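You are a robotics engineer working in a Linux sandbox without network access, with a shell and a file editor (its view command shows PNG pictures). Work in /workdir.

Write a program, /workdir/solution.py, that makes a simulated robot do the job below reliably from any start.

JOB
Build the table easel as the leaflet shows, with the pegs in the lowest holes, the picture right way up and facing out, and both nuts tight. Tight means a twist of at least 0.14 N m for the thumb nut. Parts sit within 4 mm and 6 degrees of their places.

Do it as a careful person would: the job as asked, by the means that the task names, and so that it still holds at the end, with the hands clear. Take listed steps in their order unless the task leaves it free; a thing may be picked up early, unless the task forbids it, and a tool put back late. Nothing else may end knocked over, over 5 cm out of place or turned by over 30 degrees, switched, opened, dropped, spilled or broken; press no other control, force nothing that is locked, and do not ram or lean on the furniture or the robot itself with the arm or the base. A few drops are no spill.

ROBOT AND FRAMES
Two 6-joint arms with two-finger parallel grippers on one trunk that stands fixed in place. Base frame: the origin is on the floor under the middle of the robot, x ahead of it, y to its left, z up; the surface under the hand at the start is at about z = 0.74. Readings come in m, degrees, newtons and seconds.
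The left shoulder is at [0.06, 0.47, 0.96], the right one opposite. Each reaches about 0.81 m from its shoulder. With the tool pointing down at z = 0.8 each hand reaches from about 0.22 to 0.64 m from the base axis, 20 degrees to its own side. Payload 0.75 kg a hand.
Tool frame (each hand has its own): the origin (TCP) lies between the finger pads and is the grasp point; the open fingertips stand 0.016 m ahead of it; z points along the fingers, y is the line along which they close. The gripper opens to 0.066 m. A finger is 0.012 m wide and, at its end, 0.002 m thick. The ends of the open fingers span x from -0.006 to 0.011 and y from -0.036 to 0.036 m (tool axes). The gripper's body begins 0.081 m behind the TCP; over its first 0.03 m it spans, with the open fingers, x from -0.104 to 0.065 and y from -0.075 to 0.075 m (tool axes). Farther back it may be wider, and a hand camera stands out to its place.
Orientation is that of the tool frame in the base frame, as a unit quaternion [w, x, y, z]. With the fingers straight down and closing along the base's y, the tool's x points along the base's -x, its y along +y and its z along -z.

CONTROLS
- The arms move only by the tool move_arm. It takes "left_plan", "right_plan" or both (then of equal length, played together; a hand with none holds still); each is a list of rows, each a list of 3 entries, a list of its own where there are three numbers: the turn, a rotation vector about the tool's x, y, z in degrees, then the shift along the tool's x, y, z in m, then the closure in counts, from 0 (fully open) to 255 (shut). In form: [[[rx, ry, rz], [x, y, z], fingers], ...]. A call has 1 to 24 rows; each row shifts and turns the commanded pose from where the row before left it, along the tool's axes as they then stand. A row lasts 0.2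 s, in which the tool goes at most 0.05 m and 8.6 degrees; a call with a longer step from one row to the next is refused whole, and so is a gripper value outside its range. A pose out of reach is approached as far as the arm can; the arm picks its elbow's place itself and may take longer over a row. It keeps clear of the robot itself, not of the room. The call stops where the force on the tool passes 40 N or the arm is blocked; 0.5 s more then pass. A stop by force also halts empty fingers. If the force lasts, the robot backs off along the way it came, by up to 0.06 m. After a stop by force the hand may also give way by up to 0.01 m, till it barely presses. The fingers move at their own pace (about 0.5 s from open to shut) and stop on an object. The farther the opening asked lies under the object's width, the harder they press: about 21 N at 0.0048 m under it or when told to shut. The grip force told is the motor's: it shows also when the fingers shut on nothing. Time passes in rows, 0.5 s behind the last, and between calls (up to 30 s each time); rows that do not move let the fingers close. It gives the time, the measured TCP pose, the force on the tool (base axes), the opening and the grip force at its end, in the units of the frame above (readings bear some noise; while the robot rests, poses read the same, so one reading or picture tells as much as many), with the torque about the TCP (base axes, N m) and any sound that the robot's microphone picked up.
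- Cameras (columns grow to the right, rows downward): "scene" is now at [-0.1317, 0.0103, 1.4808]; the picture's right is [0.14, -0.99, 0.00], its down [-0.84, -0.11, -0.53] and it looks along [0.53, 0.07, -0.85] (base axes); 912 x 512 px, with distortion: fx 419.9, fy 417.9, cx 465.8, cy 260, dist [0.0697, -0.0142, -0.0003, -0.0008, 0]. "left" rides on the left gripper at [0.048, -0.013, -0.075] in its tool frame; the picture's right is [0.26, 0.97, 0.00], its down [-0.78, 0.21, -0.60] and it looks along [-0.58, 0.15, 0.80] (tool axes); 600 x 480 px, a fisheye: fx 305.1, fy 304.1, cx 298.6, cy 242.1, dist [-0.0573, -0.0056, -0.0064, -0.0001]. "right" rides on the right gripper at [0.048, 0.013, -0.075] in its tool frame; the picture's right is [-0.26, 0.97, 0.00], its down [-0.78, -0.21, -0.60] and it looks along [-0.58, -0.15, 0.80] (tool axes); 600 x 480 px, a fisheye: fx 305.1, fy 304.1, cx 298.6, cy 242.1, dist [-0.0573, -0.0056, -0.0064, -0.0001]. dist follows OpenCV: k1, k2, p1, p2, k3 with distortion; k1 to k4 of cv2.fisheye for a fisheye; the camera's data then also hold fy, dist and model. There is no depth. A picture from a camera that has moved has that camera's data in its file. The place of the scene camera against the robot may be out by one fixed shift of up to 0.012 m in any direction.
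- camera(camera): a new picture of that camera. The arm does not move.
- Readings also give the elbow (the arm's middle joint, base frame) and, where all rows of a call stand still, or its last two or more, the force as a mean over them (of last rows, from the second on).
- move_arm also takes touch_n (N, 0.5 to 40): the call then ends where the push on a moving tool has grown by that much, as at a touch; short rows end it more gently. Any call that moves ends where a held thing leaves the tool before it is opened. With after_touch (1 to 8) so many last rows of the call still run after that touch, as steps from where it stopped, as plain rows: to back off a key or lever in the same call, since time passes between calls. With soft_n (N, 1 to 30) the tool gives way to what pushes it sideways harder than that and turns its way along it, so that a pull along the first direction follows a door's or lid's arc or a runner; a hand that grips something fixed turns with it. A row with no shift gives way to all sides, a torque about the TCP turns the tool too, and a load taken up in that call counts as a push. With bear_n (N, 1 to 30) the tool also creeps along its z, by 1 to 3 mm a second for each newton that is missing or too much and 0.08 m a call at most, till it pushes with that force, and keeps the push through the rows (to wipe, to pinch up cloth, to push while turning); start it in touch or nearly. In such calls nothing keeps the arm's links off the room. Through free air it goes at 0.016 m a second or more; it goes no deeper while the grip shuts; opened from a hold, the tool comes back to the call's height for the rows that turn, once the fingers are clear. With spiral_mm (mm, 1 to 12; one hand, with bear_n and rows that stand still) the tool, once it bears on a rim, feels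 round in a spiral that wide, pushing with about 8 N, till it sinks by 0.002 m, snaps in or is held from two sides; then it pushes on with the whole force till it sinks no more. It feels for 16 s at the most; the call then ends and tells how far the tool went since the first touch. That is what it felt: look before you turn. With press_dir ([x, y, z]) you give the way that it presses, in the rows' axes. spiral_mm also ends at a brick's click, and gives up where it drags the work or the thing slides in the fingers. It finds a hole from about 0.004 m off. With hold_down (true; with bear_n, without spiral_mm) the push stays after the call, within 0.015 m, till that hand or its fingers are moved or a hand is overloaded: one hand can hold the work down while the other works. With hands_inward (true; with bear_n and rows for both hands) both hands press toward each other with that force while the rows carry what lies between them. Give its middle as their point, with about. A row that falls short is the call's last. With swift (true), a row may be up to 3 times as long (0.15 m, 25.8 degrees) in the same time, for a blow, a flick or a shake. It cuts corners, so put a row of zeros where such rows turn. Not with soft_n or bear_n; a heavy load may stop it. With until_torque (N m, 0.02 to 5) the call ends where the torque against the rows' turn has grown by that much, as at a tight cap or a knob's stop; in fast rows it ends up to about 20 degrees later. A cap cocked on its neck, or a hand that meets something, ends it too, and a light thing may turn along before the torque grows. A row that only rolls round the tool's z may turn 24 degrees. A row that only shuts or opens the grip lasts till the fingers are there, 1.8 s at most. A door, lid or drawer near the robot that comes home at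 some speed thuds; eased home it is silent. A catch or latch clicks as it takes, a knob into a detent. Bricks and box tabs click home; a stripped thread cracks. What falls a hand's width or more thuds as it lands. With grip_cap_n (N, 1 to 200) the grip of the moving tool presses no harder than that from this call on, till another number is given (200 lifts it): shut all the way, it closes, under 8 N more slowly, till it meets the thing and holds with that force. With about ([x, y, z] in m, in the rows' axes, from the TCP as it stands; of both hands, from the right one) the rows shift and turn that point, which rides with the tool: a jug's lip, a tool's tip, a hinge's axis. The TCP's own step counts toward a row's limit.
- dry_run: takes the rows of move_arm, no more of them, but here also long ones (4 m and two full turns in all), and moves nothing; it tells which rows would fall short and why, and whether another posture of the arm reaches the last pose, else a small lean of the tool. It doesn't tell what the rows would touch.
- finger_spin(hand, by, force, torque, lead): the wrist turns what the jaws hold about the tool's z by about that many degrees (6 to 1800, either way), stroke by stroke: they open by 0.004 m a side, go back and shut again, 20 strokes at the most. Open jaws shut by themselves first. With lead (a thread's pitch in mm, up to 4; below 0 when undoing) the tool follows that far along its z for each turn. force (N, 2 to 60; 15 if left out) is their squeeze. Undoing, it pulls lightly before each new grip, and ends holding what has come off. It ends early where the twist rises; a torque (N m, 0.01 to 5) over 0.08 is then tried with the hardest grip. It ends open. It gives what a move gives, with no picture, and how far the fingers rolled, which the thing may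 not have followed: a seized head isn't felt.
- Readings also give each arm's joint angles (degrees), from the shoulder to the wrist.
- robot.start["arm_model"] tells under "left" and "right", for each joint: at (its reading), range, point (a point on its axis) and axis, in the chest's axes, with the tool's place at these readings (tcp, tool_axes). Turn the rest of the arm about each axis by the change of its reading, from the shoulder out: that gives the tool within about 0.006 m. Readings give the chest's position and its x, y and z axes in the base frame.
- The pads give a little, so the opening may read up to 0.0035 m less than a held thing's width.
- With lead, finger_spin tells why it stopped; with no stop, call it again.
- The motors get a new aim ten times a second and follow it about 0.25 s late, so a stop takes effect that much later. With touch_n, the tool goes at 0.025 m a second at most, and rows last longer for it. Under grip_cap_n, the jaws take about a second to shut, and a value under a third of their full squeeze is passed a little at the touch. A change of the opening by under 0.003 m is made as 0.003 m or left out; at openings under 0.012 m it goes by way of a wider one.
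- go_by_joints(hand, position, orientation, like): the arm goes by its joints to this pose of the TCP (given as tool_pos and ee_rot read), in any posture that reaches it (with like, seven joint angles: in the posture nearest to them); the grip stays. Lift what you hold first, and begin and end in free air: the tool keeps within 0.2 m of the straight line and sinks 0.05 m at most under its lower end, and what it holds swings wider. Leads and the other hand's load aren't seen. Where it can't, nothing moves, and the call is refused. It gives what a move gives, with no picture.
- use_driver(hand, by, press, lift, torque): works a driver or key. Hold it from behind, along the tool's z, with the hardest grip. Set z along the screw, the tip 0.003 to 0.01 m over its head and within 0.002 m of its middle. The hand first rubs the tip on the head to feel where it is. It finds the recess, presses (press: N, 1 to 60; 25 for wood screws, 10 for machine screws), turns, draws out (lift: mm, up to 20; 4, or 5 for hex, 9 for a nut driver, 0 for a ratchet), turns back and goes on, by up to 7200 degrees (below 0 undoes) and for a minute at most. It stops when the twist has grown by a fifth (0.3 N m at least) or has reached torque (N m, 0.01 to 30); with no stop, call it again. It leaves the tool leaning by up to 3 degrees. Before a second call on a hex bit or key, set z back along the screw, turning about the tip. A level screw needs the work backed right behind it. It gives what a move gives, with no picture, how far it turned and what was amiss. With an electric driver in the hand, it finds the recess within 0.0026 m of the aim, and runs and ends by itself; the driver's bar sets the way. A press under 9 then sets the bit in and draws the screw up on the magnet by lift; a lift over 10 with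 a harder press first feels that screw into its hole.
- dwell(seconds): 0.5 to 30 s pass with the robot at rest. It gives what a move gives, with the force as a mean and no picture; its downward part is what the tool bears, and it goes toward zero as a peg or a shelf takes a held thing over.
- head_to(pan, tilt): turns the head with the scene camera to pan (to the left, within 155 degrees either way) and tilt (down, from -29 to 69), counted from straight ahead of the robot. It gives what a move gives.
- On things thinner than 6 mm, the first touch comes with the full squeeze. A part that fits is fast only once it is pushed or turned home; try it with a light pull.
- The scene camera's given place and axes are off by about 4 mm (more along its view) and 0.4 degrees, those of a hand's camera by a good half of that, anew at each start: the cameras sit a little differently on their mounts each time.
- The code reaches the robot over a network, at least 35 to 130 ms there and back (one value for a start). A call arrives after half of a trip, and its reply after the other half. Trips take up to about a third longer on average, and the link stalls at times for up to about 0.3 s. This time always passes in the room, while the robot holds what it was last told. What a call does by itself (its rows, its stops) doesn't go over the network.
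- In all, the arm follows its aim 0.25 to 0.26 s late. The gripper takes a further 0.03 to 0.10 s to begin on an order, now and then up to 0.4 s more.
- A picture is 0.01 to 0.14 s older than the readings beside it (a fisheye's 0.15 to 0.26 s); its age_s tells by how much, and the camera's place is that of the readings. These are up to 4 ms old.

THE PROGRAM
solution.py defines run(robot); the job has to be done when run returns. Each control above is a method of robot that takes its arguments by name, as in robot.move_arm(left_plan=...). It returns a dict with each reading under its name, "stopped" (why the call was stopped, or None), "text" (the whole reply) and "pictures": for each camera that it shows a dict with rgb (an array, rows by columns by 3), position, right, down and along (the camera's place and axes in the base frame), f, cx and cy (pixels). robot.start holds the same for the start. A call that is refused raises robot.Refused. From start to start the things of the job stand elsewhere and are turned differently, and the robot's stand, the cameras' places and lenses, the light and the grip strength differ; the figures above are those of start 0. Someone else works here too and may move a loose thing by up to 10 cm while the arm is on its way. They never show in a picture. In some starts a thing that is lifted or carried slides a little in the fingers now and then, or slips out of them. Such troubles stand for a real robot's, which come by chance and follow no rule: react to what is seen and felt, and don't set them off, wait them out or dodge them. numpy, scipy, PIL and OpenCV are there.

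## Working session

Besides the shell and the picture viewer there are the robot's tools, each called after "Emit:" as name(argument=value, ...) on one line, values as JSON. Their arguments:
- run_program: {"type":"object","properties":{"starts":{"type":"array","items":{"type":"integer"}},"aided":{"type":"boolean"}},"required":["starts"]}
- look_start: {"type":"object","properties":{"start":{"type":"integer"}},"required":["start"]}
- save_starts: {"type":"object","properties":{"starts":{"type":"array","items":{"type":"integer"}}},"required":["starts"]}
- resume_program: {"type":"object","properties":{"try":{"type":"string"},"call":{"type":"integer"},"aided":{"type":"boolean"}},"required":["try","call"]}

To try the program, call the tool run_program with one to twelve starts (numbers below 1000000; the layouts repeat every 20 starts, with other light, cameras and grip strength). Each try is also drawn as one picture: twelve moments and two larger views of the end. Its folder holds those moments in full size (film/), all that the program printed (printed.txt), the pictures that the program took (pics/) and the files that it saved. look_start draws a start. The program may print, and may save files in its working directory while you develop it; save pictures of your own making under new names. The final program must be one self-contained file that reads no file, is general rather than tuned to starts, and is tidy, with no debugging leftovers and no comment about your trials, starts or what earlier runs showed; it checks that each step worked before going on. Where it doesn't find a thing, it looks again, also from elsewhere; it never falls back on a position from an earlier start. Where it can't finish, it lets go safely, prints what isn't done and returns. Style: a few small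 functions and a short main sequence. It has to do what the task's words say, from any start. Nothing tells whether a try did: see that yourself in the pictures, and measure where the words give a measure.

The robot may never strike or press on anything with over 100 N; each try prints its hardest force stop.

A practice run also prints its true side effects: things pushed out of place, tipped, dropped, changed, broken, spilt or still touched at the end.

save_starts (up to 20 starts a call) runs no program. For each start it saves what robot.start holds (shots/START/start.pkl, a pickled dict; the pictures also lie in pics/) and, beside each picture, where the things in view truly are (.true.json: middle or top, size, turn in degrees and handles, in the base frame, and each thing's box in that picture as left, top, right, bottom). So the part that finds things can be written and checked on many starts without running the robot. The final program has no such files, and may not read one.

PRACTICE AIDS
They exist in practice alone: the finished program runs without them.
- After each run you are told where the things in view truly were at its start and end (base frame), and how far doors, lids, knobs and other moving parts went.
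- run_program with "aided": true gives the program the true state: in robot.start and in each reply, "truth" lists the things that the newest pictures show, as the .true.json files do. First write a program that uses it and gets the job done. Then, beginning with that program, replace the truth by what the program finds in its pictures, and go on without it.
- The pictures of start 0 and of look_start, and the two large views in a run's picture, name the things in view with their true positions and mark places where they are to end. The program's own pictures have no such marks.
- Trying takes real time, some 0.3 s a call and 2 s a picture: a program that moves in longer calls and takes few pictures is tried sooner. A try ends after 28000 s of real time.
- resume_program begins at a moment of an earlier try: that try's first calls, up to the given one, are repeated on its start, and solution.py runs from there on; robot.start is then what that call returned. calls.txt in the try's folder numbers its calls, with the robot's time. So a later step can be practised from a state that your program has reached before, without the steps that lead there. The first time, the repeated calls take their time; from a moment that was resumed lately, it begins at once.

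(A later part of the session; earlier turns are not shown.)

```bash
cd /workdir/src; cat i_fit.py j_nut.py
```

```text
# ---------------------------------------------------------------- putting parts in their places

Seat = namedtuple("Seat", "bearer pose entry partners radius")
NUDGED, ROCKED = (1, 1, 0, 0, 0, 0.5), (0, 0, 0.05, 0.15, 0.2, 0.2)
PLAY = {UPRIGHT: (0.05, 0.05, 0.1, 0.15, 0.12, 0.3), PEG: (0.1, 0.1, 0.4, 0.6, 0.6, 0), NUT: (0.15, 0.15, 0.2, 0.2, 0.2, 0),
        POT: (0.2, 0.2, 0.1, 0.2, 0.2, 0), LEDGE: (0.3, 0.3, 0.15, 0.1, 0.4, 0.15), CANVAS: (0.5, 0.4, 0.15, 0.1, 0.3, 0.2),
        CLAMP: (0.4, 0.5, 0.15, 0.1, 0.4, 0.2), RAIL: (0.4, 0.6, 0.1, 0.1, 0.3, 0.3)}
CREEPS = {PEG: 2, NUT: 2, CANVAS: 1}


def between(cell, height, ahead=0):
    """The pose midway between the uprights at this height over their feet."""
    right, left = (at(upright.T, Z * height) for upright in cell.uprights)
    return aimed((left + right) / 2, sum(upright.T[:3, 2] for upright in cell.uprights), left - right) @ pose(-X * ahead)


def stir(cell, arms, part, sigma):
    """Looks at a part and at the easel, which it may have pushed about. The fitted parts move within their play,
    and some creep along one axis."""
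    cell.stand.forget(0.85)
    for other in cell.easel:
        other.forget([1 if axis == CREEPS.get(other.shape) else 0.9 for axis in range(6)])
    doubts = [(other, PLAY[other.shape]) for other in cell.easel if other is not part]
    posts = [([other], [(other, play)]) for other, play in doubts if other.shape is UPRIGHT]
    rest = [(other, play) for other, play in doubts if other.shape is not UPRIGHT]
    groups = [([cell.base], [(cell.base, NUDGED)])] + [([other for other, _ in rest], rest + [(cell.stand, ROCKED)])] * bool(rest)
    if sight(cell, arms, part, sigma, *groups, *posts)[0] < 0.45:
        raise Trouble("the base is not where it was")


class Fitting:
    """A held part on the way to its seat. The part may pivot in the fingers; the hand keeps its attitude."""

    def __init__(self, cell, arm, part, seat):
        self.cell, self.arm, self.part, self.seat = cell, arm, part, seat
        grasp, goal = Grasp(inv(arm.load), arm.width, 0), seat.pose(0)
        _, S = best_turn(arm, cell.obstacles(None, part), part.shape, grasp, goal, goal[:3, 2] * (seat.entry + 15))
        if S is None:
            raise Trouble("it cannot be put in as it is held")
        part.nominal = part.nominal @ inv(S)
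        self.attitude, self.tip, self.origin = inv(arm.load), Z * part.shape.corners[:, 2].min(), cell.base.T[:3, 3]

    @property
    def height(self):
        return (inv(self.seat.pose(0)) @ self.part.T)[2, 3]

    def miss(self, point):
        """How far this point of the part lies beside its way."""
        return (at(inv(self.seat.pose(self.height)) @ self.part.T, point) - point) * (1, 1, 0)

    def tool(self, height, point, bias=FLAT):
        """The tool's pose at which this point of the part is on its way, at that height."""
        T = self.seat.pose(height) @ self.attitude
        return pose(at(self.seat.pose(height), point + bias) - at(T @ self.arm.load, point)) @ T

    def move(self, height, point, bias=FLAT):
        self.arm.nudge(self.tool(height, point, bias), at(self.arm.load, point))

    def look(self):
        stir(self.cell, self.cell.arms, self.part, SLIPPED)
        log('   seen %.1f'%self.height,self.miss(self.tip)[:2],spin_of(inv(self.seat.pose(0))@self.part.T),'base',six(inv(self.cell.board.T)@self.cell.base.T)[[0,1,5]])
        if self.height < self.seat.entry and norm(self.cell.base.T[:3, 3] - self.origin) > 15:
            raise Trouble("it pushes the easel along")

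    def hover(self):
        """Carries the part to before its seat, as near as is safe, and brings the other camera."""
        arm, seat, obstacles = self.arm, self.seat, self.cell.obstacles(self.arm, self.part)
        postures = [arm.solve(self.tool(seat.entry + height, self.tip, -X * ahead)) for height in (15, 25, 35, 50) for ahead in (0, 15)]
        arm.travel(max((q for q in postures if q is not None and slack(q) > 1), default=postures[0],
                       key=lambda q: min(obstacles.gap(arm.body(q, arm.width, arm.cargo)), 6)))
        watch(self.cell, arm, ([self.part], seat.partners), seat.pose(seat.entry)[:3, 3], seat.radius,
              [self.tool(h, self.tip) @ pose(-Z * back) for h in (seat.entry, seat.entry / 2, 0) for back in (0, 35)])
        self.look()
        self.origin = self.cell.base.T[:3, 3]

    def line_up(self, height, within):
        """Brings the part before the opening, turned as straight as there is room for."""
        arm, straight, obstacles = self.arm, inv(self.arm.load), self.cell.obstacles(self.arm, self.part)
        for self.attitude in [straight] + line(straight, self.attitude, 3):
            postures = [arm.solve(self.tool(h, self.tip)) for h in (height, 0)]
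            if all(q is not None and obstacles.gap(arm.body(q, arm.width)[:3]) > 5 for q in postures):
                break
        if norm(spin_of(self.attitude @ arm.load)) > 5:
            raise Trouble("it has turned in the fingers")
        arm.settle(self.tool(height, self.tip), at(arm.load, self.tip), within)

    def enter(self):
        """Sets the part against the opening till it goes in."""
        entry = self.seat.entry
        self.line_up(entry + 5, 2)
        self.look()
        if self.part.shape is PEG:
            self.arm.grip(0, 5)
        for _ in range(12):
            self.line_up(entry + 2.5, 1)
            bias = FLAT
            for _ in range(4):
                log('   at %.1f'%self.height,self.miss(self.tip)[:2])
                if norm(self.miss(self.tip)) < 3:
                    self.move(min(self.height, entry) - 5, self.tip, bias)
                    log('   fk %.1f'%self.height,self.miss(self.tip)[:2])
                    bias = np.clip(bias - 0.5 * self.miss(self.tip), -2, 2)
                self.look()
                miss = norm(self.miss(self.tip))
                if self.height < entry - min(3.5, entry / 4) and miss < 4:
                    return
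                if miss > 1.8:
                    break
            self.move(entry + 3, self.tip)
        raise Trouble("it does not go in")

    def push_home(self):
        """Slides the part on, in long steps while it runs and short ones while it binds."""
        step, stalls, bias = 6, 0, FLAT
        while self.height > 1 + stalls / 2:
            before, clasp = self.height, at(inv(self.part.T) @ self.arm.clasp.T, FLAT)
            self.move(max(before - step, -3), clasp, bias)
            log('   fk %.1f'%self.height,self.miss(clasp)[:2])
            bias = np.clip(0.7 * bias - 0.5 * self.miss(clasp), -2, 2)
            self.look()
            runs = before - self.height > 0.5 * min(step, before)
            step, stalls = (min(2 * step, 45), 0) if runs else (6, stalls + 1)
            if stalls > 5 or norm(self.miss(self.tip)) > 6:
                raise Trouble("it binds")

    def back_out(self):
        if self.arm.width > EMPTY and self.height < self.seat.entry + 15:
            way = self.seat.pose(0)[:3, 2] * (self.seat.entry + 15 - self.height)
            self.arm.slide(pose(way) @ self.arm.hand.T, 5)

    def release(self):
        snap(self.cell,'in')
        T, self.arm.held = self.part.T, None
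        self.part.put(self.seat.bearer, inv(self.seat.bearer.T) @ T, 0.3)
        self.arm.rest()
        withdraw(self.arm, 9)
        stir(self.cell, self.cell.arms, self.part, 1)
        self.part.rebase()
        log('final %.1f'%self.height,self.miss(self.tip),spin_of(inv(self.seat.pose(0))@self.part.T),'base',six(inv(self.cell.board.T)@self.cell.base.T))


def seats(cell):
    """Where each part belongs, in the leaflet's order. A seat's pose is a function of the height over it."""
    def on(parent, T):
        return lambda height: parent.T @ T @ pose(Z * height)

    def across(level, entry, partners, ahead=0):
        return Seat(cell.stand, lambda height: between(cell, level + height, ahead), entry or STUD_TIP - level, partners, 95)

    base, uprights, ledge = cell.base, cell.uprights, PEG_HOLE + 7.6
    return {
        cell.pot: Seat(base, on(base, pose((-80, 0, 7.2))), 13.5, [base], 45),
        **{upright: Seat(cell.stand, on(base, BEAM @ pose((0, y, -MORTISE_DEPTH))), MORTISE_DEPTH, [base], 40)
           for upright, y in zip(uprights, (-60, 60))},
        **{peg: Seat(upright, on(upright, pose((-8, 0, PEG_HOLE), -Y * 90)), 25, [upright], 45)
           for peg, upright in zip(cell.pegs, uprights)},
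        cell.ledge: across(ledge, None, uprights),
        cell.canvas: across(ledge + 16, 9, [cell.ledge], 18),
        cell.clamp: across(ledge + 16 + 127, None, uprights),
        cell.rail: across(SHOULDER, None, uprights),
        **{nut: Seat(upright, on(upright, pose(Z * (SHOULDER + 12))), STUD_TIP - SHOULDER - 12, [upright], 30)
           for nut, upright in zip(cell.nuts, uprights)},
    }


def offset(cell, part):
    """A part's pose in the frame of its seat."""
    return inv(seats(cell)[part].pose(0)) @ part.T


def seated(cell, part):
    """Whether a part is in its seat. A nut may still be high on its stud, and what can be pushed home a little off."""
    T, room = offset(cell, part), {NUT: (3, 3, 8.5), PEG: (3, 3, 12), CANVAS: (6, 12, 4)}.get(part.shape, 4)
    return part in cell.easel and (abs(T[:3, 3]) < room).all() and T[2, 2] > np.cos(12 * RAD)


def mount(cell, part):
    seat = seats(cell)[part]
    goal = seat.pose(0)
    arm = fetch(cell, part, goal, goal[:3, 2] * (seat.entry + 15), 10 if part.shape is POT else 200)
    snap(cell,'held')
    fitting = Fitting(cell, arm, part, seat)
    fitting.hover()
    try:
        fitting.enter()
        if part.shape is not NUT:
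            fitting.push_home()
    except Trouble:
        fitting.back_out()
        raise
    fitting.release()
    if not seated(cell, part):
        raise Trouble("it does not sit right")


# ---------------------------------------------------------------- tightening

TWISTS = pinches([Z * 12], Y, -Z, range(24, 73, 6), 27.5, 5.5)
NOTCH, TIGHT = 7.5, 0.19


def widest_swing(cell, nut):
    """The arm that can best swing round the nut, and its tool poses in the nut's frame, clockwise."""
    obstacles, swings = cell.obstacles(None, nut), []

    def free(arm, T):
        postures = [arm.solve(nut.T @ pose(Z * height) @ T) for height in (4, -7)]
        return all(q is not None and slack(q) > 4.5 for q in postures) and obstacles.gap(arm.body(postures[1], 42)[:3]) > 8

    for arm, grasp in product(cell.arms, TWISTS):
        flagged = [(free(arm, T), T) for T in (turn(-Z * angle) @ grasp.T for angle in np.arange(0, 360, NOTCH))]
        swings += [(arm, [T for _, T in run][:21]) for ok, run in groupby(flagged * 2, key=lambda f: f[0]) if ok]
    arm, swing = max(swings, key=lambda s: (len(s[1]) - 1) * -s[1][0][2, 2], default=(None, []))
    if len(swing) < 4:
        raise Trouble("there is no room to turn it")
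    return arm, swing


def regrip(cell, arm, nut, swing, force):
    """Swings the open hand back and grips the nut."""
    nearest = np.argmin([norm(spin_of(inv(nut.T @ T) @ arm.hand.T)) for T in swing])
    arm.follow([nut.T @ T for T in swing[nearest::-1]])
    stir(cell, [arm], nut, PLAY[NUT])
    arm.settle(nut.T @ swing[0], PAD, 1.2)
    log('regrip',force,'err',(inv(nut.T)@arm.hand.T@inv(swing[0]))[:3,3],'h %.2f'%offset(cell,nut)[2,3],'base',six(inv(cell.board.T)@cell.base.T)[[0,1,5]])
    arm.rest()
    arm.grip(0, force)
    if not 22 < arm.width < 30:
        raise Trouble("the fingers missed it")


def twist(cell, arm, nut, readings):
    """The torque about the nut's axis, from the mean of some readings of the last joint's."""
    axis, torque = chain(arm.mount, arm.q)[-1][:3, 2], np.array(arm.torque)
    for _ in range(readings - 1):
        cell.note(cell.robot.dwell(seconds=0.5))
        torque += arm.torque
    return torque @ axis / readings / (nut.T[:3, 2] @ axis)


def stroke(cell, arm, nut, swing, hard):
    """Turns the nut, bearing down a little, and lets go. A hard stroke ends where the twist is enough, and gives it."""
    regrip(cell, arm, nut, swing, 200 if hard else 8)
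    poses, felt = [nut.T @ pose(-Z * min(1, k / 2)) @ T for k, T in enumerate(swing)][1:], 0
    idle, pace = (twist(cell, arm, nut, 4), 3) if hard else (0, len(poses))
    for first in range(0, len(poses), pace):
        arm.follow(poses[first:first + pace])
        if hard:
            felt = twist(cell, arm, nut, 4 if twist(cell, arm, nut, 1) - idle > TIGHT / 2 else 1) - idle
            log('  felt %.2f idle %.2f'%(felt,idle),'w %.1f'%arm.width,(inv(nut.T)@arm.hand.T@inv(swing[min(first+pace,len(swing)-1)]))[:3,3],spin_of(inv(arm.hand.T)@poses[min(first+pace,len(poses))-1]))
        if felt > TIGHT:
            break
    log('stroke',hard,'w %.1f'%arm.width,'felt %.2f'%felt,'deg',NOTCH*min(first+pace,len(poses)),(inv(nut.T)@arm.hand.T@inv(swing[min(first+pace,len(swing)-1)]))[:3,3])
    arm.rest()
    arm.grip(42)
    return felt


def tighten(cell, nut):
    """Runs a nut down with a light grip, then goes on with the hardest till fresh grips meet the twist again and again."""
    arm, swing = widest_swing(cell, nut)
    sweep, twists = NOTCH * (len(swing) - 1), [0] * 4
    log('swing',arm.name,sweep,'lean %.0f'%(np.arccos(-swing[0][2,2])/RAD))
    cell.park(cell.other(arm))
    arm.grip(42)
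    arm.travel(arm.solve(nut.T @ swing[0] @ pose(-Z * 25)))
    stir(cell, [arm], nut, PLAY[NUT])
    arm.settle(nut.T @ swing[0], PAD, 2)
    for _ in range(int(480 * offset(cell, nut)[2, 3] / sweep)):
        if offset(cell, nut)[2, 3] > 1.3:
            stroke(cell, arm, nut, swing, False)
    snap(cell,'seated',(swing,))
    for _ in range(int(1200 / sweep) + 6):
        twists.append(stroke(cell, arm, nut, swing, True))
        if offset(cell, nut)[2, 3] < 2 and (min(twists[-2:]) > TIGHT or min(twists[-4:]) > TIGHT / 2):
            return withdraw(arm, 0)
    raise Trouble("it does not get tight")


# ---------------------------------------------------------------- truing up

RUN_UP, BACK = 14, pose(-Z * 20)


def pusher(arm, obstacles, frame, spot, way):
    """How much room shut fingertips have at best to push along way at a spot of this frame, and the tool's pose there."""
    trunk = Obstacles([(PLATFORM, pose())])

    def room(T):
        skew, start = abs(T[:3, 0] @ way), frame @ pose(-way * RUN_UP) @ T
        postures = [arm.solve(P) for P in (start @ BACK, start, frame @ T) if T[:3, 2] @ way > 0.6 and skew < 0.45]
        if not postures or any(q is None for q in postures):
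            return -99
        *far, near = (arm.body(q, 0) for q in postures)
        return min(obstacles.gap(near) + 2, obstacles.gap(near[:3] + far[0]) / 2.5, trunk.gap(far[0] + far[1]) / 2 - 9,
                   *(slack(q) / 2 for q in postures), 6 - 6 * skew)

    poses = [aimed(spot, rng.normal(way, 0.5), rng.normal(size=3)) @ pose(X * rng.uniform(-3, 3) - PAD) for _ in range(1500)]
    for spread in (8, 4, 2):
        best = sorted(poses, key=room)[-5:]
        poses = best + [pose(spot, rng.normal(0, spread, 3)) @ pose(-np.array(spot)) @ T for T in best * 20]
    return max(((room(T), T) for T in poses), key=lambda option: option[0])


def advance(cell, arm, tool, distances):
    """Brings shut fingertips to the tool poses for these distances, with a look at the easel before each."""
    arm.grip(0)
    arm.travel(arm.solve(tool(-RUN_UP) @ BACK))
    for distance in distances:
        stir(cell, [arm], cell.ledge, PLAY[LEDGE])
        arm.settle(tool(distance), PAD, 1, 3)
        log('  advance',arm.name,distance,at(inv(tool(distance))@arm.hand.T,PAD)-PAD,'base',six(inv(cell.board.T)@cell.base.T)[[0,1,5]])


def steady(cell, arm, swept):
    """Holds the base down by a runner, clear of what the other hand will sweep."""
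    obstacles = cell.obstacles(None, also=swept)
    room, T = max((pusher(arm, obstacles, cell.base.T, (x, 100 * arm.side, 37), -Z) for x in (-20, -45)), key=lambda o: o[0])
    log('steady',arm.name,room)
    if room < 0.5:
        raise Trouble("the base cannot be held")
    advance(cell, arm, lambda distance: cell.base.T @ pose(-Z * distance) @ T, (-RUN_UP, 4))
    arm.nudge(cell.base.T @ pose(-Z * 8) @ T, PAD)
    arm.press(PAD, -Z, 12)
    log('  pressed',at(inv(cell.base.T)@arm.hand.T,PAD),cell.robot.last[arm.name+'_contact_force'])


def shove(cell, part, spot, way, beyond):
    """Pushes a part along way, aiming so far beyond where this spot of it belongs, while the other hand holds the base."""
    seat, obstacles = seats(cell)[part], cell.obstacles(None, part)
    room, T, arm = max(((*pusher(arm, obstacles, seat.pose(0), spot, way), arm) for arm in cell.arms), key=lambda o: o[0])
    log('shove',names(cell)[part],room,arm.name,T is not None and (T[:3,2],T[:3,0]))
    if room < 0.5:
        raise Trouble("there is no room to push")

    def tool(distance):
        return seat.pose(0) @ pose(way * distance) @ T

    cell.park(arm)
    steady(cell, cell.other(arm), [p for P in (tool(-RUN_UP) @ BACK, tool(0)) for p in arm.body(arm.solve(P), 0)])
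    advance(cell, arm, tool, (-RUN_UP, -RUN_UP))
    for distance in np.linspace(-8, beyond, 4):
        arm.nudge(tool(distance), PAD)
        log('  reached %.0f'%distance,at(inv(tool(0)@inv(T))@arm.hand.T,PAD)-at(T,PAD),cell.robot.last[arm.name+'_contact_force'])
    arm.follow([tool(-5), tool(-RUN_UP), tool(-RUN_UP) @ BACK])
    withdraw(cell.other(arm), 0)


def gauge(cell, peg):
    """How far a peg stands out of its hole, which shows only from its side."""
    arm, axis = cell.arms[peg is cell.pegs[0]], peg.T[:3, 2]
    peg.put(peg.parent, inv(peg.parent.T) @ seats(cell)[peg].pose(4) @ turn(-Y * 3), 0)
    choice = cell.viewpoints(arm, at(peg.T, Z * 9), (100, 220), cell.obstacles(arm), 21, 40, cell.base.T[:3, 1] * arm.side)
    ranked = sorted(choice, key=lambda c: -len(c[1].edges([peg], cell.scene).get(peg, ())) / norm(c[1].T[:3, 3] - peg.T[:3, 3]) ** 0.5
                    * (1 - abs(unit(c[1].T[:3, 3] - peg.T[:3, 3]) @ axis)))
    arm.grip(OPEN)
    arm.visit([q for q, _ in ranked])
    stir(cell, [arm], peg, (0.3, 0.3, 5, 1, 1, 0))
    log('gauge',names(cell)[peg],len(choice),offset(cell,peg)[:3,3],len(cell.views[0].edges([peg],cell.scene).get(peg,())))
    return offset(cell, peg)[2, 3]


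def misplaced(cell, tolerance):
    """The pushes that the pegs and the canvas need; they creep when the easel is rocked."""
    pushes = [(peg, (-3.5, 0, 18), -Z, 9) for peg in cell.pegs if gauge(cell, peg) > tolerance]
    behold(cell, [[cell.canvas], [cell.ledge]], at(cell.canvas.T, Z * 30), 130)
    stir(cell, cell.arms, cell.canvas, SHIFTED)
    aside = offset(cell, cell.canvas)[1, 3]
    log('canvas',six(offset(cell,cell.canvas)),'meadow',meadow(cell,cell.views,cell.canvas.T))
    return pushes + [(cell.canvas, (0, 89 * np.sign(aside), 35), -Y * np.sign(aside), 1)] * int(abs(aside) > tolerance)
```

```bash
cd /workdir/src; cat k_main.py; cd ../dev; cat build.py hooks.py s5.py ed.py lib.py dry.py
```

```text
# ---------------------------------------------------------------- the job

NAMES = {POT: "the pot", UPRIGHT: "an upright", PEG: "a peg", LEDGE: "the ledge", CANVAS: "the canvas",
         CLAMP: "the clamp bar", RAIL: "the head rail", NUT: "a thumb nut"}


def clear_hands(cell):
    """Takes the empty hands away; a hand that has lost its part is empty, too."""
    for arm in cell.arms:
        if arm.held and arm.width < EMPTY:
            arm.held.put(cell.board, inv(cell.board.T) @ arm.held.T, 0)
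            cell.scene.remove(arm.held)
            arm.held = None
        if not arm.held and cell.obstacles(arm).gap(arm.body(arm.q, arm.width)) < 10:
            with suppress(Trouble):
                withdraw(arm, max(12, 34 - arm.width) * (arm.width > EMPTY))
        arm.anchor()
    for arm in cell.arms:
        if not arm.held:
            with suppress(Trouble):
                cell.park(arm)


def start_afresh(cell):
    """After trouble: clears the hands and finds the easel anew."""
    clear_hands(cell)
    refit([cell.view()], [cell.base] + cell.easel, cell.scene, [(cell.base, (6, 6, 0, 0, 0, 2))])


def found_at(cell, part, parent, T):
    """Whether a close look from two sides shows the part near this pose."""
    part.put(parent, inv(parent.T) @ T, 0)
    cell.scene = [other for other in cell.scene if other is not part] + [part]
    behold(cell, [[part]], at(T, part.shape.middle), 100)
    return cell.look(cell.arms, ([part], [(part, SHIFTED)]))[0] > 0.68


def recover(cell, part, attempt):
    """Finds a part anew: in the hand, where it was last, in its seat or nearby. Every other time a held part is put down."""
    start_afresh(cell)
    last, seat, arm = part.T, seats(cell)[part], cell.holder
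    if arm:
        behold(cell, [[part]], at(last, part.shape.middle), 100)
        sight(cell, cell.arms, part, SLID)
        cell.park(cell.other(arm))
        if attempt % 2:
            return
        put_down(cell, arm)
        last = part.T
    places = [(part.parent, last)] * (part in cell.scene)
    if norm(offset(cell, part)[:2, 3]) < 12:
        places.append((seat.bearer, seat.pose(6 * (part.shape is NUT))))
    if not any(found_at(cell, part, *place) for place in places):
        part.put(cell.board, inv(cell.board.T) @ last, 0)
        seek(cell, part, at(inv(cell.board.T) @ last, part.shape.middle) + rng.normal(size=3) * 15 * (attempt - 1), 140)


def install(cell, part):
    """Puts a part in its place, in several attempts if need be."""
    for attempt in range(8):
        try:
            if attempt or part not in cell.scene:
                recover(cell, part, attempt)
            if not seated(cell, part):
                mount(cell, part)
            snap(cell,names(cell)[part])
            if part.shape is NUT:
                tighten(cell, part)
            return
        except Trouble as trouble:
            print(f"Trouble with {NAMES[part.shape]}: {trouble}.")
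            log('TROUBLE',trouble); snap(cell,'trouble')
    raise Trouble(f"{NAMES[part.shape]} could not be {'put on and tightened' if part.shape is NUT else 'put in'}")


def true_up(cell):
    """Pushes back what has crept till it measures right, and checks the picture."""
    for tolerance in (2.2, 2.6, 3, 3.4, 3.8):
        try:
            pushes = misplaced(cell, tolerance)
            if not pushes:
                if meadow(cell, cell.views, cell.canvas.T) < 0.3:
                    print("Not done: the picture does not show the right way up.")
                return
            for push in pushes:
                shove(cell, *push)
        except Trouble as trouble:
            print(f"Trouble with truing up: {trouble}.")
            log('TROUBLE',trouble); snap(cell,'trouble')
            start_afresh(cell)


def finish(cell):
    """Puts down what is still held, takes the hands away and tells what is not in its place."""
    for _ in range(3):
        clear_hands(cell)
        if not cell.holder:
            break
        with suppress(Trouble):
            put_down(cell, cell.holder)
    for part in seats(cell):
        T = offset(cell, part)
        if part not in cell.easel or abs(T[:3, 3]).max() > 4 or T[2, 2] < np.cos(6 * RAD):
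            print(f"Not done: {NAMES[part.shape]} is not in its place.")


def run(robot):
    Frame.error, Frame.cov = np.zeros(0), np.zeros((0, 0))
    cell = Cell(robot)
    try:
        survey(cell)
        for part in seats(cell):
            install(cell, part)
        true_up(cell)
    except Trouble as trouble:
        print(f"Not done: {trouble}.")
    finish(cell)
"usage: build.py steps.py [snapshot]"
import sys,glob,base64
src=''.join(open(f).read() for f in sorted(glob.glob('/workdir/src/[a-y]_*.py')))
st=base64.b64encode(open(glob.glob(sys.argv[2])[0],'rb').read()).decode() if len(sys.argv)>2 else ''
open('/workdir/solution.py','w').write(src+open('/workdir/dev/dbg.py').read()+open('/workdir/dev/hooks.py').read()+open(sys.argv[1]).read()+'\nSTATE=%r\n'%st)
print(len(st),glob.glob(sys.argv[2]) if st else '')
import io
TRUTH=[]; CALLS=[0]; MOVES=[]; NOW=[0]; CELL=[None]; SHOTS=[0]; QUIET=[False]
class Spy:
    def __init__(s,robot): s.robot=robot; s.start=robot.start; s.Refused=robot.Refused; s.last=robot.start
    def __getattr__(s,name):
        def call(**kw):
            r=getattr(s.robot,name)(**kw); CALLS[0]+=1; NOW[0]=r.get('t',NOW[0])
            if 'truth' in r and name=='camera': TRUTH.append((CALLS[0],NOW[0],kw['camera'],r['truth']))
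            if name!='camera':
                s.last=r
                ex=[x for x in r['text'].split('\n') if not x.startswith(('hardest press','stops so far','left_','right_','chest','head','t:','left joints','right joints'))]
                if ex or r['stopped']: log('!!',r['stopped'],ex)
            return r
        return call
LOGF=[]
def log(*a):
    if not LOGF: LOGF.append(open('log.txt','a') if RUN[0] else None)
    print('[%d %.0fs]'%(CALLS[0],NOW[0]),*a,flush=True,file=LOGF[0])
    if RUN[0] and a and str(a[0]).startswith(('=====','!!','done','pegs')): print('[%d %.0fs]'%(CALLS[0],NOW[0]),*a[:2],flush=True)
RUN=[False]
class P(pickle.Pickler):
    def persistent_id(s,o):
        if isinstance(o,Spy): return 'ROBOT'
        if isinstance(o,Shape) or (isinstance(o,type) and o.__module__==Frame.__module__):
            for k,v in globals().items():
                if v is o: return k
                if k in('FINGERS','KNUCKLES') and o in v: return '%s[%d]'%(k,v.index(o))
def dumps(x): f=io.BytesIO(); P(f).dump(x); return f.getvalue()
def loads(b,robot=None):
    class U(pickle.Unpickler):
        def persistent_load(s,k): return robot if k=='ROBOT' else eval(k,globals())
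    return U(io.BytesIO(b)).load()
def snap(c,tag='',extra=None):
    keep=c.lenses,getattr(c,'views',None); c.views=[]
    c.lenses={k:{**p,'rgb':np.zeros(p['rgb'].shape,np.uint8)} for k,p in c.lenses.items()}
    open(('pre_%04d.pkl'%CALLS[0]) if tag=='pre' else 'snap_%d%s.pkl'%(CALLS[0],tag and '_'+tag),'wb').write(zlib.compress(dumps((c,Frame.every,Frame.error,Frame.cov.astype(np.float32) if tag=='pre' else Frame.cov,CALLS[0],extra)),1)); c.lenses,c.views=keep
def restore(b,robot=None):
    c,Frame.every,Frame.error,Frame.cov,CALLS[0],extra=loads(zlib.decompress(b),robot); CELL[0]=c; c.extra=extra; Frame.cov=Frame.cov.astype(float)
    for a in c.arms: a.__dict__.setdefault('strained',False)
    return c
def bare(v):
    w=View(v.picture,v.eye,v.blockers); w.fixed=v.fixed; return w
def hook():
    global fit
    look0,fit0,drive0=Cell.look,fit,Arm.drive
    def look(c,arms,*first):
        for a in arms: a.rest()
        if SAVE: snap(c,'pre',(arms,first))
        r=look0(c,arms,*first); n=names(c)
        log('look',[a.name[0] for a in arms],' '.join('%s %.2f'%('+'.join(n[b] for b in g[0]) if len(g[0])<3 else 'easel',v) for g,v in zip(first,r)))
        cv2.imwrite('look_%04d.jpg'%CALLS[0],np.hstack([overlay(v,c.scene,c.scene,1.5) for v in c.views]),[cv2.IMWRITE_JPEG_QUALITY,85])
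        return r
    def drive(a,path,learn=False,**kw):
        q0=a.q; drive0(a,path,learn,**kw); MOVES.append((a.name,q0,np.array(path[-3:]),inverse(inv(a.mount)@a.aim),a.q,learn,bool(a.held)))
    Cell.look,Arm.drive=look,drive
SAVE=True
def state(a,T=None,tag=''):
    r=a.cell.robot.last; e='' if T is None else six(inv(T)@a.hand.T)
    log(tag,a.name[0],'err',e,'q',a.q.round(),'F',r[a.name+'_contact_force'],'w %.1f'%a.width)
def run(robot):
    import traceback
    RUN[0]=True; hook(); robot=Spy(robot)
    if STATE: c=restore(base64.b64decode(STATE),robot); c.note(robot.start) if 'left_tool_pos' in robot.start else 0
    else: c=CELL[0]=Cell(robot)
    try: steps(c)
    except Exception: print(traceback.format_exc()[-900:])
    snap(c,'end'); pickle.dump(MOVES,open('moves.pkl','wb')); pickle.dump(TRUTH,open('truth.pkl','wb'))
import resource,os
def steps(c):
    if not STATE: survey(c); snap(c,'survey')
    try:
        for part in list(seats(c))[:LAST]:
            log('=====',names(c)[part],time.ctime(),'cpu %.0f'%time.process_time(),'rss %.0f'%(resource.getrusage(0).ru_maxrss/1e3))
            if not (STATE and part.shape is not NUT and seated(c,part)): install(c,part)
        log('===== true',time.ctime()); snap(c,'tight')
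        true_up(c)
    except Trouble as trouble: print('Not done:',trouble); log('GAVE UP',trouble)
    finish(c)
    for p in seats(c): log('  end',names(c)[p],six(offset(c,p)))
    c.robot.camera(camera='scene')
    log('done',time.ctime())
LAST=11
def sub(f,a,b,n=1):
    f='/workdir/src/'+[x for x in __import__('os').listdir('/workdir/src') if x.startswith(f+'_')][0]
    s=open(f).read(); assert s.count(a)>=1,(f,a); open(f,'w').write(s.replace(a,b) if n==0 else s.replace(a,b,n))
def redo(f,start,end,new):
    f='/workdir/src/'+[x for x in __import__('os').listdir('/workdir/src') if x.startswith(f+'_')][0]
    s=open(f).read(); i=s.index(start); j=s.index(end,i+1) if end else len(s); open(f,'w').write(s[:i]+new+s[j:])
import glob,pickle,sys,json,time,os
for f in sorted(glob.glob('/workdir/src/[a-y]_*.py'))+['/workdir/dev/dbg.py','/workdir/dev/hooks.py']: exec(compile(open(f).read(),f,'exec'))
from tools import grid
def load(p): return restore(open(sorted(glob.glob('/workdir/runs/'+p))[-1],'rb').read())

from tools import loadpic
def pics(run):
    "call number -> picture file"
    d='/workdir/runs/'+run; cams=[int(l.split()[0]) for l in open(d+'/calls.txt') if 'camera' in l]
    fs=sorted(glob.glob(d+'/pics/*.png'),key=lambda f:int(f.split('/')[-1].split('_')[0])); fs=[f for f in fs if not f.split('/')[-1].startswith('000_')]
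    return dict(zip(cams[-len(fs):],fs[-len(cams):]))
def viewof(c,f):
    n=f.split('_')[-1][:-4]; arm={'left':c.left,'right':c.right}.get(n)
    return View(loadpic(f),arm.eye if arm else c.head,c.left.bulk+c.right.bulk+[a.stalk for a in c.arms if a is not arm]+[c.platform])
def lastviews(run,c):
    P=pics(run); k=CALLS[0]; out=[]
    while k in P: out.insert(0,viewof(c,P[k])); k-=1
    return out
"kinematic dry run from a survey snapshot: dry.py RUN"
exec(open("lib.py").read())
import inspect,traceback
class Fake:
    class Refused(Exception): pass
    def __init__(s,c):
        s.c=c; s.aim={a.name:chain(a.mount,a.q)[-1] for a in c.arms}; s.w={a.name:a.width for a in c.arms}; s.t=0; s.tq=np.zeros(3); s.last=None
    def reply(s):
        r={'stopped':None,'text':'','t':s.t}
        for a in s.c.arms:
            q=inverse(inv(a.mount)@s.aim[a.name]); 
            if q is None: q=a.q
            q=q-a.lead(q,np.zeros(6))+a.trim[0]
            r[a.name+'_joint angles']=list(np.insert(q*np.where([1,0,0,1,0,1],-a.side,1),2,0)); r[a.name+'_tool_pos']=chain(a.mount,q)[-1][:3,3]/1000
            r[a.name+'_grip_width']=s.w[a.name]/1000; r[a.name+'_wrist_torque']=s.tq.copy(); r[a.name+'_contact_force']=[0,0,0]
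        s.last=r; NOW[0]=s.t; CALLS[0]+=1
        return r
    def move_arm(s,left_plan=None,right_plan=None,**k):
        n='left' if left_plan else 'right'; rows=left_plan or right_plan; assert len(rows)<=24
        st={f.function:f.frame.f_locals for f in inspect.stack(0)}
        for sp,sh,cl in rows:
            assert norm(sp)<=8.6 and norm(sh)<=0.05
            s.aim[n]=s.aim[n]@pose(np.multiply(sh,1000),sp)
        s.t+=0.2*len(rows)+0.6
        if 'grip' in st:
            s.t+=0.6
            if cl<255: s.w[n]=66*(1-cl/255); s.tq=np.zeros(3)
            elif 'pick' in st: s.w[n]=st['pick']['grasp'].width-1.5
            elif 'regrip' in st: s.w[n]=26
            elif 'enter' not in st: s.w[n]=0
        elif 'stroke' in st and 'regrip' not in st and 'follow' in st:
            nut=st['stroke']['nut']; h=offset(s.c,nut)[2,3]; nut.nominal=nut.nominal@pose(-Z*min(h,len(st['follow']['poses'])*7.5/360))
            if h<0.01: s.tq=nut.T[:3,2]*0.3
        return s.reply()
    def dwell(s,seconds): s.t+=seconds; return s.reply()
    def go_by_joints(s,hand,position,orientation,like):
        w,x,y,z=orientation; s.aim[hand]=pose(np.multiply(position,1000),Rotation.from_quat([x,y,z,w]).as_rotvec()/RAD); return s.reply()
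    def camera(s,camera): s.t+=0.1; return {'pictures':s.c.lenses}
def fit(views,bodies,scene): return {b:(0.9,100) for b in bodies}
def snap(*a): pass
def meadow(*a): return 0.3
sys.argv.append('')
c=load(sys.argv[1]+'/snap_*_survey.pkl'); c.taken_from=[]; c.robot=Fake(c); c.note(c.robot.reply())
for a in c.arms: a.anchor()
Arm.lead=lambda s,q,way: np.zeros(6)
for a in c.arms: a.trim*=0; a.anchor()
STATE=None; survey=lambda c:None
shove0=shove
def shove(cell,part,spot,way,beyond):
    shove0(cell,part,spot,way,beyond); DONE.append(part)
    if part is cell.canvas: part.nominal=inv(part.parent.T)@seats(cell)[part].pose(0)@inv(part.offset)
DONE=[]
gauge0=gauge
def gauge(cell,peg):
    gauge0(cell,peg); peg.nominal=inv(peg.parent.T)@seats(cell)[peg].pose(0)@inv(peg.offset)
    if not DONE: cell.canvas.nominal=cell.canvas.nominal@pose(Y*2*(1 if int(sys.argv[1].split('start')[1])%2 else -1))
    return 0 if peg in DONE else 5
exec(open('s5.py').read())
t0=time.time(); steps(c); print('cpu',time.time()-t0)
```

```bash
cd /workdir/dev; export OMP_NUM_THREADS=1; cat z18.py; python z18.py 030_start12 030_start18 2>&1 | head -90; ls ../runs | tail -15; df -h /workdir | tail -1
```

```text
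import pickle,sys,numpy as np,re,glob
def go(run):
    T=pickle.load(open('/workdir/runs/%s/truth.pkl'%run,'rb')); marks=[(int(m[1]),m[2]) for m in re.finditer(r'\[(\d+) \d+s\] (?:===== )(\w+)',open('/workdir/runs/%s/log.txt'%run).read())]
    out={0:[],'L':[],'C':[],'K':[],'U':[]}
    for call,t,cam,th in T:
        ups=sorted([x for x in th if x['name']=='easel upright' and x['centre'][2]>0.88],key=lambda x:x['centre'][1])
        if len(ups)<2: continue
        a,b=(np.array(u['centre'][:2]) for u in ups); y=(b-a)/np.linalg.norm(b-a); x=np.array([y[1],-y[0]])
        out['U'].append((call,ups[0]['tilt'],ups[1]['tilt']))
        for p in th:
            c=np.array(p['centre'][:2])
            if p['name']=='ledge peg' and p['centre'][2]>0.81:
                k=int(np.linalg.norm(c-b)<np.linalg.norm(c-a)); d=c-(a,b)[k]
                if abs(d@y)<0.006 and k==0: out[k].append((call,-(d@x)*1000-15))
            for key,nm in (('L','canvas ledge'),('C','flower canvas'),('K','canvas clamp bar')):
                if p['name']==nm and p['centre'][2]>0.81: d=c-(a+b)/2; out[key].append((call,d@x*1000,d@y*1000,p['tilt'],p['centre'][2]*1000))
    print(run)
    for (c0,n),(c1,_) in zip(marks,marks[1:]+[(99999,'')]):
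        if n in ('pot','up0','up1','peg0','peg1','ledge','canvas'): continue
        g=np.linspace(c0,min(c1,T[-1][0]),5 if 'nut' in n else 3)
        for lo,hi in zip(g,g[1:]):
            s='  %-7s'%n
            for k in out:
                o=np.array(out[k]); m=o[(o[:,0]>=lo)&(o[:,0]<hi)] if len(o) else []
                s+=' | %s '%k+(' '.join('%6.1f'%v for v in np.median(m[:,1:],0)*0.5+m[:,1:].mean(0)*.5) if len(m) else ' '*(7*(o.shape[1]-1)-1))
            print(s)
for r in sys.argv[1:]: go(r)
030_start12
  clamp   | 0    1.9 | L  -17.9    0.2    6.0  850.0 | C  -14.9    1.2    9.0  918.0 | K -235.2  -51.5   63.0 1028.0 | U    8.0    8.0
  clamp   | 0    2.0 | L  -17.8    0.1    6.2  850.0 | C  -14.7    1.1    9.1  917.9 | K    0.7   -1.4    9.8 1014.0 | U    8.1    8.0
  rail    | 0    2.0 | L  -18.0    0.2    5.0  850.0 | C  -14.0    0.3    9.0  918.0 | K    4.0   -0.4    9.0  983.0 | U    8.0    8.0
  rail    | 0    2.0 | L  -17.5   -0.0    6.0  850.0 | C  -14.0    0.2    9.9  918.0 | K    4.5   -0.4    9.9  983.0 | U    8.9    8.8
  nut0    | 0    1.0 | L  -17.5   -0.3    8.3  850.0 | C  -13.7   -0.1    9.2  918.0 | K    4.5   -0.7    9.2  983.0 | U    9.0    8.8
  nut0    | 0        | L  -17.5   -0.5    6.0  850.0 | C  -13.5   -0.2   10.0  918.0 | K    5.5    1.0   10.0  983.0 | U    9.0    9.0
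  nut0    | 0        | L  -17.5   -0.5    6.6  850.0 | C  -13.5   -0.3    9.2  917.8 | K    5.4    0.6    9.2  983.0 | U    9.0    9.0
  nut0    | 0    3.1 | L  -17.1   -0.8    8.1  850.0 | C  -14.0   -0.4    8.1  917.0 | K    4.3   -0.2    9.0  983.0 | U    8.1    9.0
  nut1    | 0    4.0 | L  -17.3   -0.8    8.1  850.0 | C  -13.9   -0.2    8.1  917.0 | K    4.2   -0.3    8.1  983.0 | U    8.1    9.0
  nut1    | 0    5.3 | L  -17.2   -0.0    9.0  850.0 | C  -13.2    0.5    9.0  917.0 | K    5.1   -0.3    9.0  983.0 | U    9.0    9.0
  nut1    | 0    7.0 | L  -17.3    0.4    9.0  850.0 | C  -13.2    0.2    9.0  917.0 | K    5.1   -0.2    9.0  983.0 | U    9.0    9.0
  nut1    | 0    8.2 | L  -17.3    0.4    9.0  850.0 | C  -13.2    0.2    9.0  917.0 | K    5.0   -0.3    9.0  983.0 | U    9.0    9.0
  true    | 0    9.1 | L  -17.4    0.7    9.0  850.0 | C  -13.1    0.6    9.0  917.0 | K    5.1   -0.7    9.0  983.0 | U    9.0    9.0
  true    | 0    5.8 | L  -17.4    0.3    9.0  850.0 | C  -12.5    0.9    9.0  917.0 | K    4.8    0.1    9.0  983.0 | U    9.0    9.0
030_start18
  clamp   | 0    1.0 | L  -17.0    0.7    8.0  850.0 | C  -13.0   -0.2    9.0  917.0 | K    1.0   -1.0    9.0 1062.0 | U    8.0    9.0
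  clamp   | 0        | L  -17.1    0.6    7.9  850.0 | C  -13.1   -0.2    8.8  917.0 | K    7.0   -0.0    9.0 1013.6 | U    8.0    8.8
  rail    | 0    1.0 | L  -16.5   -0.1    8.0  850.0 | C  -13.5   -1.1    8.0  917.0 | K    3.5    0.0    8.0  983.0 | U    8.0    8.0
  rail    | 0        | L  -17.0   -0.1    8.0  850.0 | C  -13.4   -1.0    8.0  917.0 | K    3.6    0.1    8.0  983.0 | U    8.0    8.0
  nut0    | 0    1.0 | L  -16.8   -0.1    8.0  850.0 | C  -12.8   -1.1    8.2  917.0 | K    4.5    0.9    8.2  983.0 | U    8.0    8.2
  nut0    | 0        | L  -17.5   -0.2    9.0  850.0 | C  -13.4   -0.3    9.0  917.0 | K    4.7    0.6    9.0  983.0 | U    8.9    9.0
  nut0    | 0        | L  -17.5   -0.1    9.0  850.0 | C  -12.5   -1.1    9.0  917.0 | K    5.5    1.0    9.0  983.0 | U    9.0    9.0
  nut0    | 0        | L  -17.5   -0.1    8.9  850.0 | C  -12.6   -1.1    8.9  917.0 | K    5.4    0.7    8.9  983.0 | U    8.9    9.0
  nut1    | 0        | L  -17.0   -0.2    8.1  850.0 | C  -12.7   -1.1    8.1  917.0 | K    4.5   -0.1    8.1  983.0 | U    8.1    8.8
  nut1    | 0        | L  -17.5    0.0    9.0  850.0 | C  -12.5   -0.7    9.0  917.0 | K    5.5   -0.4    9.0  983.0 | U    9.0    9.0
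  nut1    | 0        | L  -17.5    0.3    9.0  850.0 | C  -12.5   -0.5    9.0  917.0 | K    5.5   -0.1    9.0  982.1 | U    9.0    9.0
  nut1    | 0        | L  -17.5    0.3    9.0  849.9 | C  -12.5   -0.6    9.0  916.9 | K    5.4   -0.1    9.0  982.0 | U    9.0    9.0
  true    | 0   15.0 | L  -17.5    0.1    9.0  849.0 | C  -12.5   -0.8    9.0  916.0 | K    5.5   -0.4    9.0  982.0 | U    9.0    9.0
  true    | 0   14.3 | L  -17.5    0.2    9.0  849.9 | C  -12.5   -0.9    9.0  916.9 | K    5.4    0.2    9.0  982.1 | U    9.0    9.0
026_start5
026_start7
027_start0
028_start0
029_start0
030_start10
030_start11
030_start12
030_start16
030_start18
030_start19
030_start4
030_start6
030_start8
030_start9
/dev/vda        252G  5.8G   76G   8% /
```

```bash
cd /workdir/runs; for r in 030_start12 030_start18 030_start10; do echo == $r; sed -n '/===== true/,$p' $r/log.txt | grep -v '\] look' | cut -c1-170 | head -70; done
```

```text
== 030_start12
[1898 2703s] ===== true Mon Dec 28 13:16:50 2026
[1904 2713s] gauge peg0 40 [-0.81 -2.04  8.24] 56
[1909 2722s] gauge peg1 40 [-0.24  0.01  1.02] 58
[1922 2748s] canvas [ 2.77  0.89 -0.33  0.1   0.16 -0.11] meadow 1.4612059561354052
[1922 2748s] shove peg0 4.7567873 right (array([-0.01,  0.1 , -0.99]), array([-1.  , -0.  ,  0.01]))
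[1925 2764s] steady left 5.997522801670496
[1933 2784s]   advance left -14 [-0.82  1.4   0.15] base [53.77  7.12 -8.8 ]
[1938 2789s]   advance left 4 [0.43 0.16 0.1 ] base [53.94  7.09 -8.59]
[1940 2790s]   pressed [-44.24 101.09  30.51] [6.5, -8.5, 10.7]
[1949 2806s]   advance right -14 [ 0.85 -0.22 -0.93] base [53.61  7.85 -8.63]
[1951 2807s]   advance right -14 [ 0.67 -0.1  -0.67] base [53.26  8.13 -8.69]
[1952 2809s]   reached -8 [-1.76  0.67  9.73] [-4.8, -3.2, -0.1]
[1953 2809s]   reached -2 [-1.88  4.19  8.52] [-6.5, -4.6, -0.8]
[1954 2811s]   reached 3 [-1.49  7.23  6.16] [-13.7, -10.2, 6.6]
[1955 2812s]   reached 9 [-2.71 11.29  2.35] [-15.1, -9.9, 6.6]
[1965 2833s] gauge peg0 40 [-0.45  0.    6.59] 57
[1971 2846s] gauge peg1 40 [-0.33  0.9   0.85] 57
[1984 2871s] canvas [ 1.52  0.94 -0.2   0.09  1.47  0.29] meadow 1.4107729376606941
[1984 2871s] shove peg0 4.5967407 left (array([-0.19, -0.29, -0.94]), array([ 0.98,  0.01, -0.2 ]))
[1987 2887s] steady right 5.9949328199130125
[1996 2915s]   advance right -14 [ 0.14 -0.04  0.06] base [55.84 10.47 -7.54]
[2000 2918s]   advance right 4 [-0.57  0.35  0.15] base [56.08 10.95 -7.61]
[2002 2920s]   pressed [-45.38 -99.68  31.21] [6.4, 1.9, 13.5]
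[2011 2936s]   advance left -14 [ 0.98 -0.69 -0.81] base [56.33 10.35 -7.28]
[2014 2938s]   advance left -14 [-0.52 -0.26 -0.02] base [55.79 10.4  -7.36]
[2015 2939s]   reached -8 [-2.53  2.    8.3 ] [-6.3, 9.3, 4.2]
[2016 2940s]   reached -2 [-4.8  -2.99  5.9 ] [-9.7, 9.8, 5.1]
[2017 2940s]   reached 3 [-4.91 -4.27  1.08] [-10.2, 9.4, 5.2]
[2018 2941s]   reached 9 [-9.1  -3.7  -6.14] [-11.3, 11.3, 4.2]
[2028 2960s] gauge peg0 40 [-0.64 -0.15  0.76] 59
[2035 2978s] gauge peg1 40 [-0.27  0.45  0.99] 60
[2049 3010s] canvas [ 2.71  1.19 -1.51  0.17  0.2  -0.2 ] meadow 1.4420700126992667
[2057 3030s]   end pot [-0.01 -0.73  0.2  -0.87 -0.53 -0.75]
[2057 3030s]   end up0 [-0.2  -0.01 -0.23  0.06  0.88  0.63]
[2057 3030s]   end up1 [-0.29 -0.09 -0.03 -0.09  0.88 -0.31]
[2057 3030s]   end peg0 [-0.56 -0.13  0.74  5.76 -2.38  0.15]
[2057 3030s]   end peg1 [-0.43  0.63  1.02 -5.38 -2.73 -0.14]
[2057 3030s]   end ledge [ 0.72 -0.13 -0.17  0.12 -1.4  -0.13]
[2057 3030s]   end canvas [ 2.71  1.19 -1.51  0.17  0.2  -0.2 ]
[2057 3030s]   end clamp [ 0.78  0.12  0.37  0.16 -0.28  0.15]
[2057 3030s]   end rail [ 1.16  0.22 -0.17  0.2  -1.67  1.07]
[2057 3030s]   end nut0 [ 0.03  0.25  0.01  0.23 -0.33  0.69]
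[2057 3030s]   end nut1 [-0.12 -0.15  0.57  0.23 -0.41 -0.31]
[2058 3030s] done Mon Dec 28 13:23:18 2026
== 030_start18
[1663 2463s] ===== true Mon Dec 28 13:14:31 2026
[1669 2474s] gauge peg0 40 [-1.41 -0.06 14.07] 55
[1675 2486s] gauge peg1 40 [-0.27 -0.05  0.98] 57
[1687 2509s] canvas [ 2.97 -0.41 -1.42  0.91 -0.07  0.29] meadow 1.2611111582455297
[1687 2509s] shove peg0 4.0947022 right (array([ 0.08,  0.4 , -0.91]), array([-0.85,  0.5 ,  0.15]))
[1690 2525s] steady left 5.999210523188887
[1699 2548s]   advance left -14 [-0.17  0.5   1.08] base [33.4   1.63 -1.52]
[1704 2552s]   advance left 4 [-0.31 -0.95 -0.31] base [33.1   1.98 -1.39]
[1706 2554s]   pressed [-19.13  99.34  31.83] [3.4, -3.2, 11.7]
[1717 2578s]   advance right -14 [ 3.18 -1.55 -1.93] base [33.4   3.01 -1.44]
[1722 2582s]   advance right -14 [-0.31 -0.9   0.27] base [33.55  3.08 -1.47]
[1723 2583s]   reached -8 [-0.07  1.12 10.36] [-12.6, -9.2, 3.1]
[1724 2584s]   reached -2 [-0.66  2.09  4.79] [-12.8, -8.7, 1.8]
[1725 2585s]   reached 3 [-5.08  2.5  -0.36] [-9.5, -6.9, 5.3]
[1726 2586s]   reached 9 [ -0.3   -1.56 -10.22] [-4.3, -5.4, 0.5]
[1737 2612s] gauge peg0 40 [  1.28  -0.03 -16.94] 49
[1742 2623s] gauge peg1 40 [-0.01 -0.06  1.18] 61
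[1754 2645s] canvas [ 2.98 -0.18 -1.17  0.73 -0.33  0.39] meadow 1.1721440167711856
[1762 2666s]   end pot [ 0.58  0.25  0.26  0.76 -0.32  0.57]
[1762 2666s]   end up0 [-0.26  0.29 -0.33  0.01  0.84 -0.06]
[1762 2666s]   end up1 [-0.2  -0.15 -0.4  -0.05  0.9  -0.58]
[1762 2666s]   end peg0 [  1.49  -0.03 -17.3   -1.26  -4.06  -0.03]
[1762 2666s]   end peg1 [-0.08  0.33  0.75  0.02 -3.42  0.  ]
[1762 2666s]   end ledge [ 0.34  0.08 -0.36  0.48 -0.71  0.05]
[1762 2666s]   end canvas [ 2.98 -0.18 -1.17  0.73 -0.33  0.39]
[1762 2666s]   end clamp [-0.06 -0.32  0.23  0.43 -0.07 -0.11]
[1762 2666s]   end rail [-0.38 -0.73  0.36 -0.08 -0.19 -0.07]
[1762 2666s]   end nut0 [ 0.06  0.23  0.2  -0.1  -0.1   2.28]
[1762 2666s]   end nut1 [ 0.56 -0.34  0.19  0.08 -0.22  0.01]
[1763 2666s] done Mon Dec 28 13:18:39 2026
== 030_start10
[1424 2278s] ===== true Mon Dec 28 13:08:19 2026
[1430 2288s] gauge peg0 40 [-0.49 -0.06  5.77] 58
[1436 2304s] gauge peg1 40 [0.   0.03 1.21] 57
[1449 2333s] canvas [ 2.5   1.05 -0.54  0.67  0.12 -0.18] meadow 1.4710050813031619
[1449 2333s] shove peg0 4.8080444 right (array([-0.19,  0.1 , -0.98]), array([ 0.98,  0.03, -0.19]))
[1452 2352s] steady left 5.999099868055275
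[1460 2380s]   advance left -14 [ 0.33 -0.25  0.48] base [50.54 -3.66  3.35]
[1464 2385s]   advance left 4 [ 0.69 -0.03 -0.29] base [50.62 -3.65  3.35]
[1466 2386s]   pressed [-19.98  99.38  31.01] [4.0, -2.0, 13.9]
[1474 2403s]   advance right -14 [-0.85  0.32  0.23] base [51.41 -2.54  3.4 ]
[1476 2404s]   advance right -14 [-0.08 -0.24 -0.25] base [51.27 -2.15  3.63]
[1477 2406s]   reached -8 [1.95 1.28 7.62] [-1.9, -1.2, -0.2]
[1478 2406s]   reached -2 [0.78 4.74 6.88] [-6.3, -4.0, 0.7]
[1479 2407s]   reached 3 [-4.73  3.32  1.79] [-9.7, -7.6, 6.1]
[1480 2408s]   reached 9 [-9.18  1.75 -5.54] [-6.9, -9.7, 3.1]
[1491 2437s] gauge peg0 40 [ 0. -0.  4.] 49
[1496 2444s] gauge peg1 40 [-0.08 -0.11  1.24] 53
[1509 2478s] canvas [ 2.39  0.88  1.32 -0.07  0.17 -0.03] meadow 1.4735826092793798
[1509 2478s] shove peg0 4.7384768 right (array([-0.17,  0.13, -0.98]), array([ 0.99,  0.04, -0.17]))
[1512 2501s] steady left 5.9986071303770165
[1522 2542s]   advance left -14 [-0.26 -0.26  0.2 ] base [50.67 -4.19  3.53]
[1527 2548s]   advance left 4 [-0.87 -0.65  0.2 ] base [50.81 -4.08  3.46]
[1529 2549s]   pressed [-42.79 101.81  30.77] [1.3, -2.0, 15.2]
[1538 2568s]   advance right -14 [ 1.33 -0.45 -0.5 ] base [51.16 -2.44  3.67]
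[1541 2571s]   advance right -14 [-0.25  0.35 -0.32] base [51.22 -2.01  3.71]
[1542 2572s]   reached -8 [ 0.22 -0.7   8.28] [-2.8, -4.1, 0.1]
[1543 2572s]   reached -2 [-0.79  1.47  3.57] [-4.2, -1.8, -0.4]
[1544 2573s]   reached 3 [-4.29  3.74  2.3 ] [-8.6, -7.8, 5.3]
[1545 2574s]   reached 9 [-8.44  2.91 -3.15] [-7.9, -7.5, 3.0]
[1556 2601s] gauge peg0 40 [-0.19 -0.    0.96] 58
[1562 2615s] gauge peg1 40 [ 0.14 -0.02  1.01] 59
[1576 2652s] canvas [ 2.51  0.64  0.24  0.31 -0.45  0.51] meadow 1.4939355684062225
[1584 2673s]   end pot [-0.19  0.29  0.16  1.4  -0.18 -1.01]
[1584 2673s]   end up0 [-0.4  -0.14 -0.1  -0.34  0.72  0.14]
[1584 2673s]   end up1 [-0.03 -0.13 -0.46 -0.52  0.86  0.88]
[1584 2673s]   end peg0 [-0.33 -0.18  0.67  0.32 -2.47  0.01]
[1584 2673s]   end peg1 [-0.27  0.    1.3   0.54 -3.57  0.01]
[1584 2673s]   end ledge [ 0.16  0.22  0.04  0.5  -0.44  0.39]
[1584 2673s]   end canvas [ 2.51  0.64  0.24  0.31 -0.45  0.51]
[1584 2673s]   end clamp [ 0.57 -0.96  0.73  0.74  1.13  0.01]
[1584 2673s]   end rail [ 1.06 -1.47  0.53  0.23  0.73  0.55]
[1584 2673s]   end nut0 [ 0.48  0.2  -0.26  0.06 -0.34  0.41]
[1584 2673s]   end nut1 [ 0.52 -0.62  1.55  0.09  0.37 -0.11]
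[1585 2673s] done Mon Dec 28 13:15:47 2026
```

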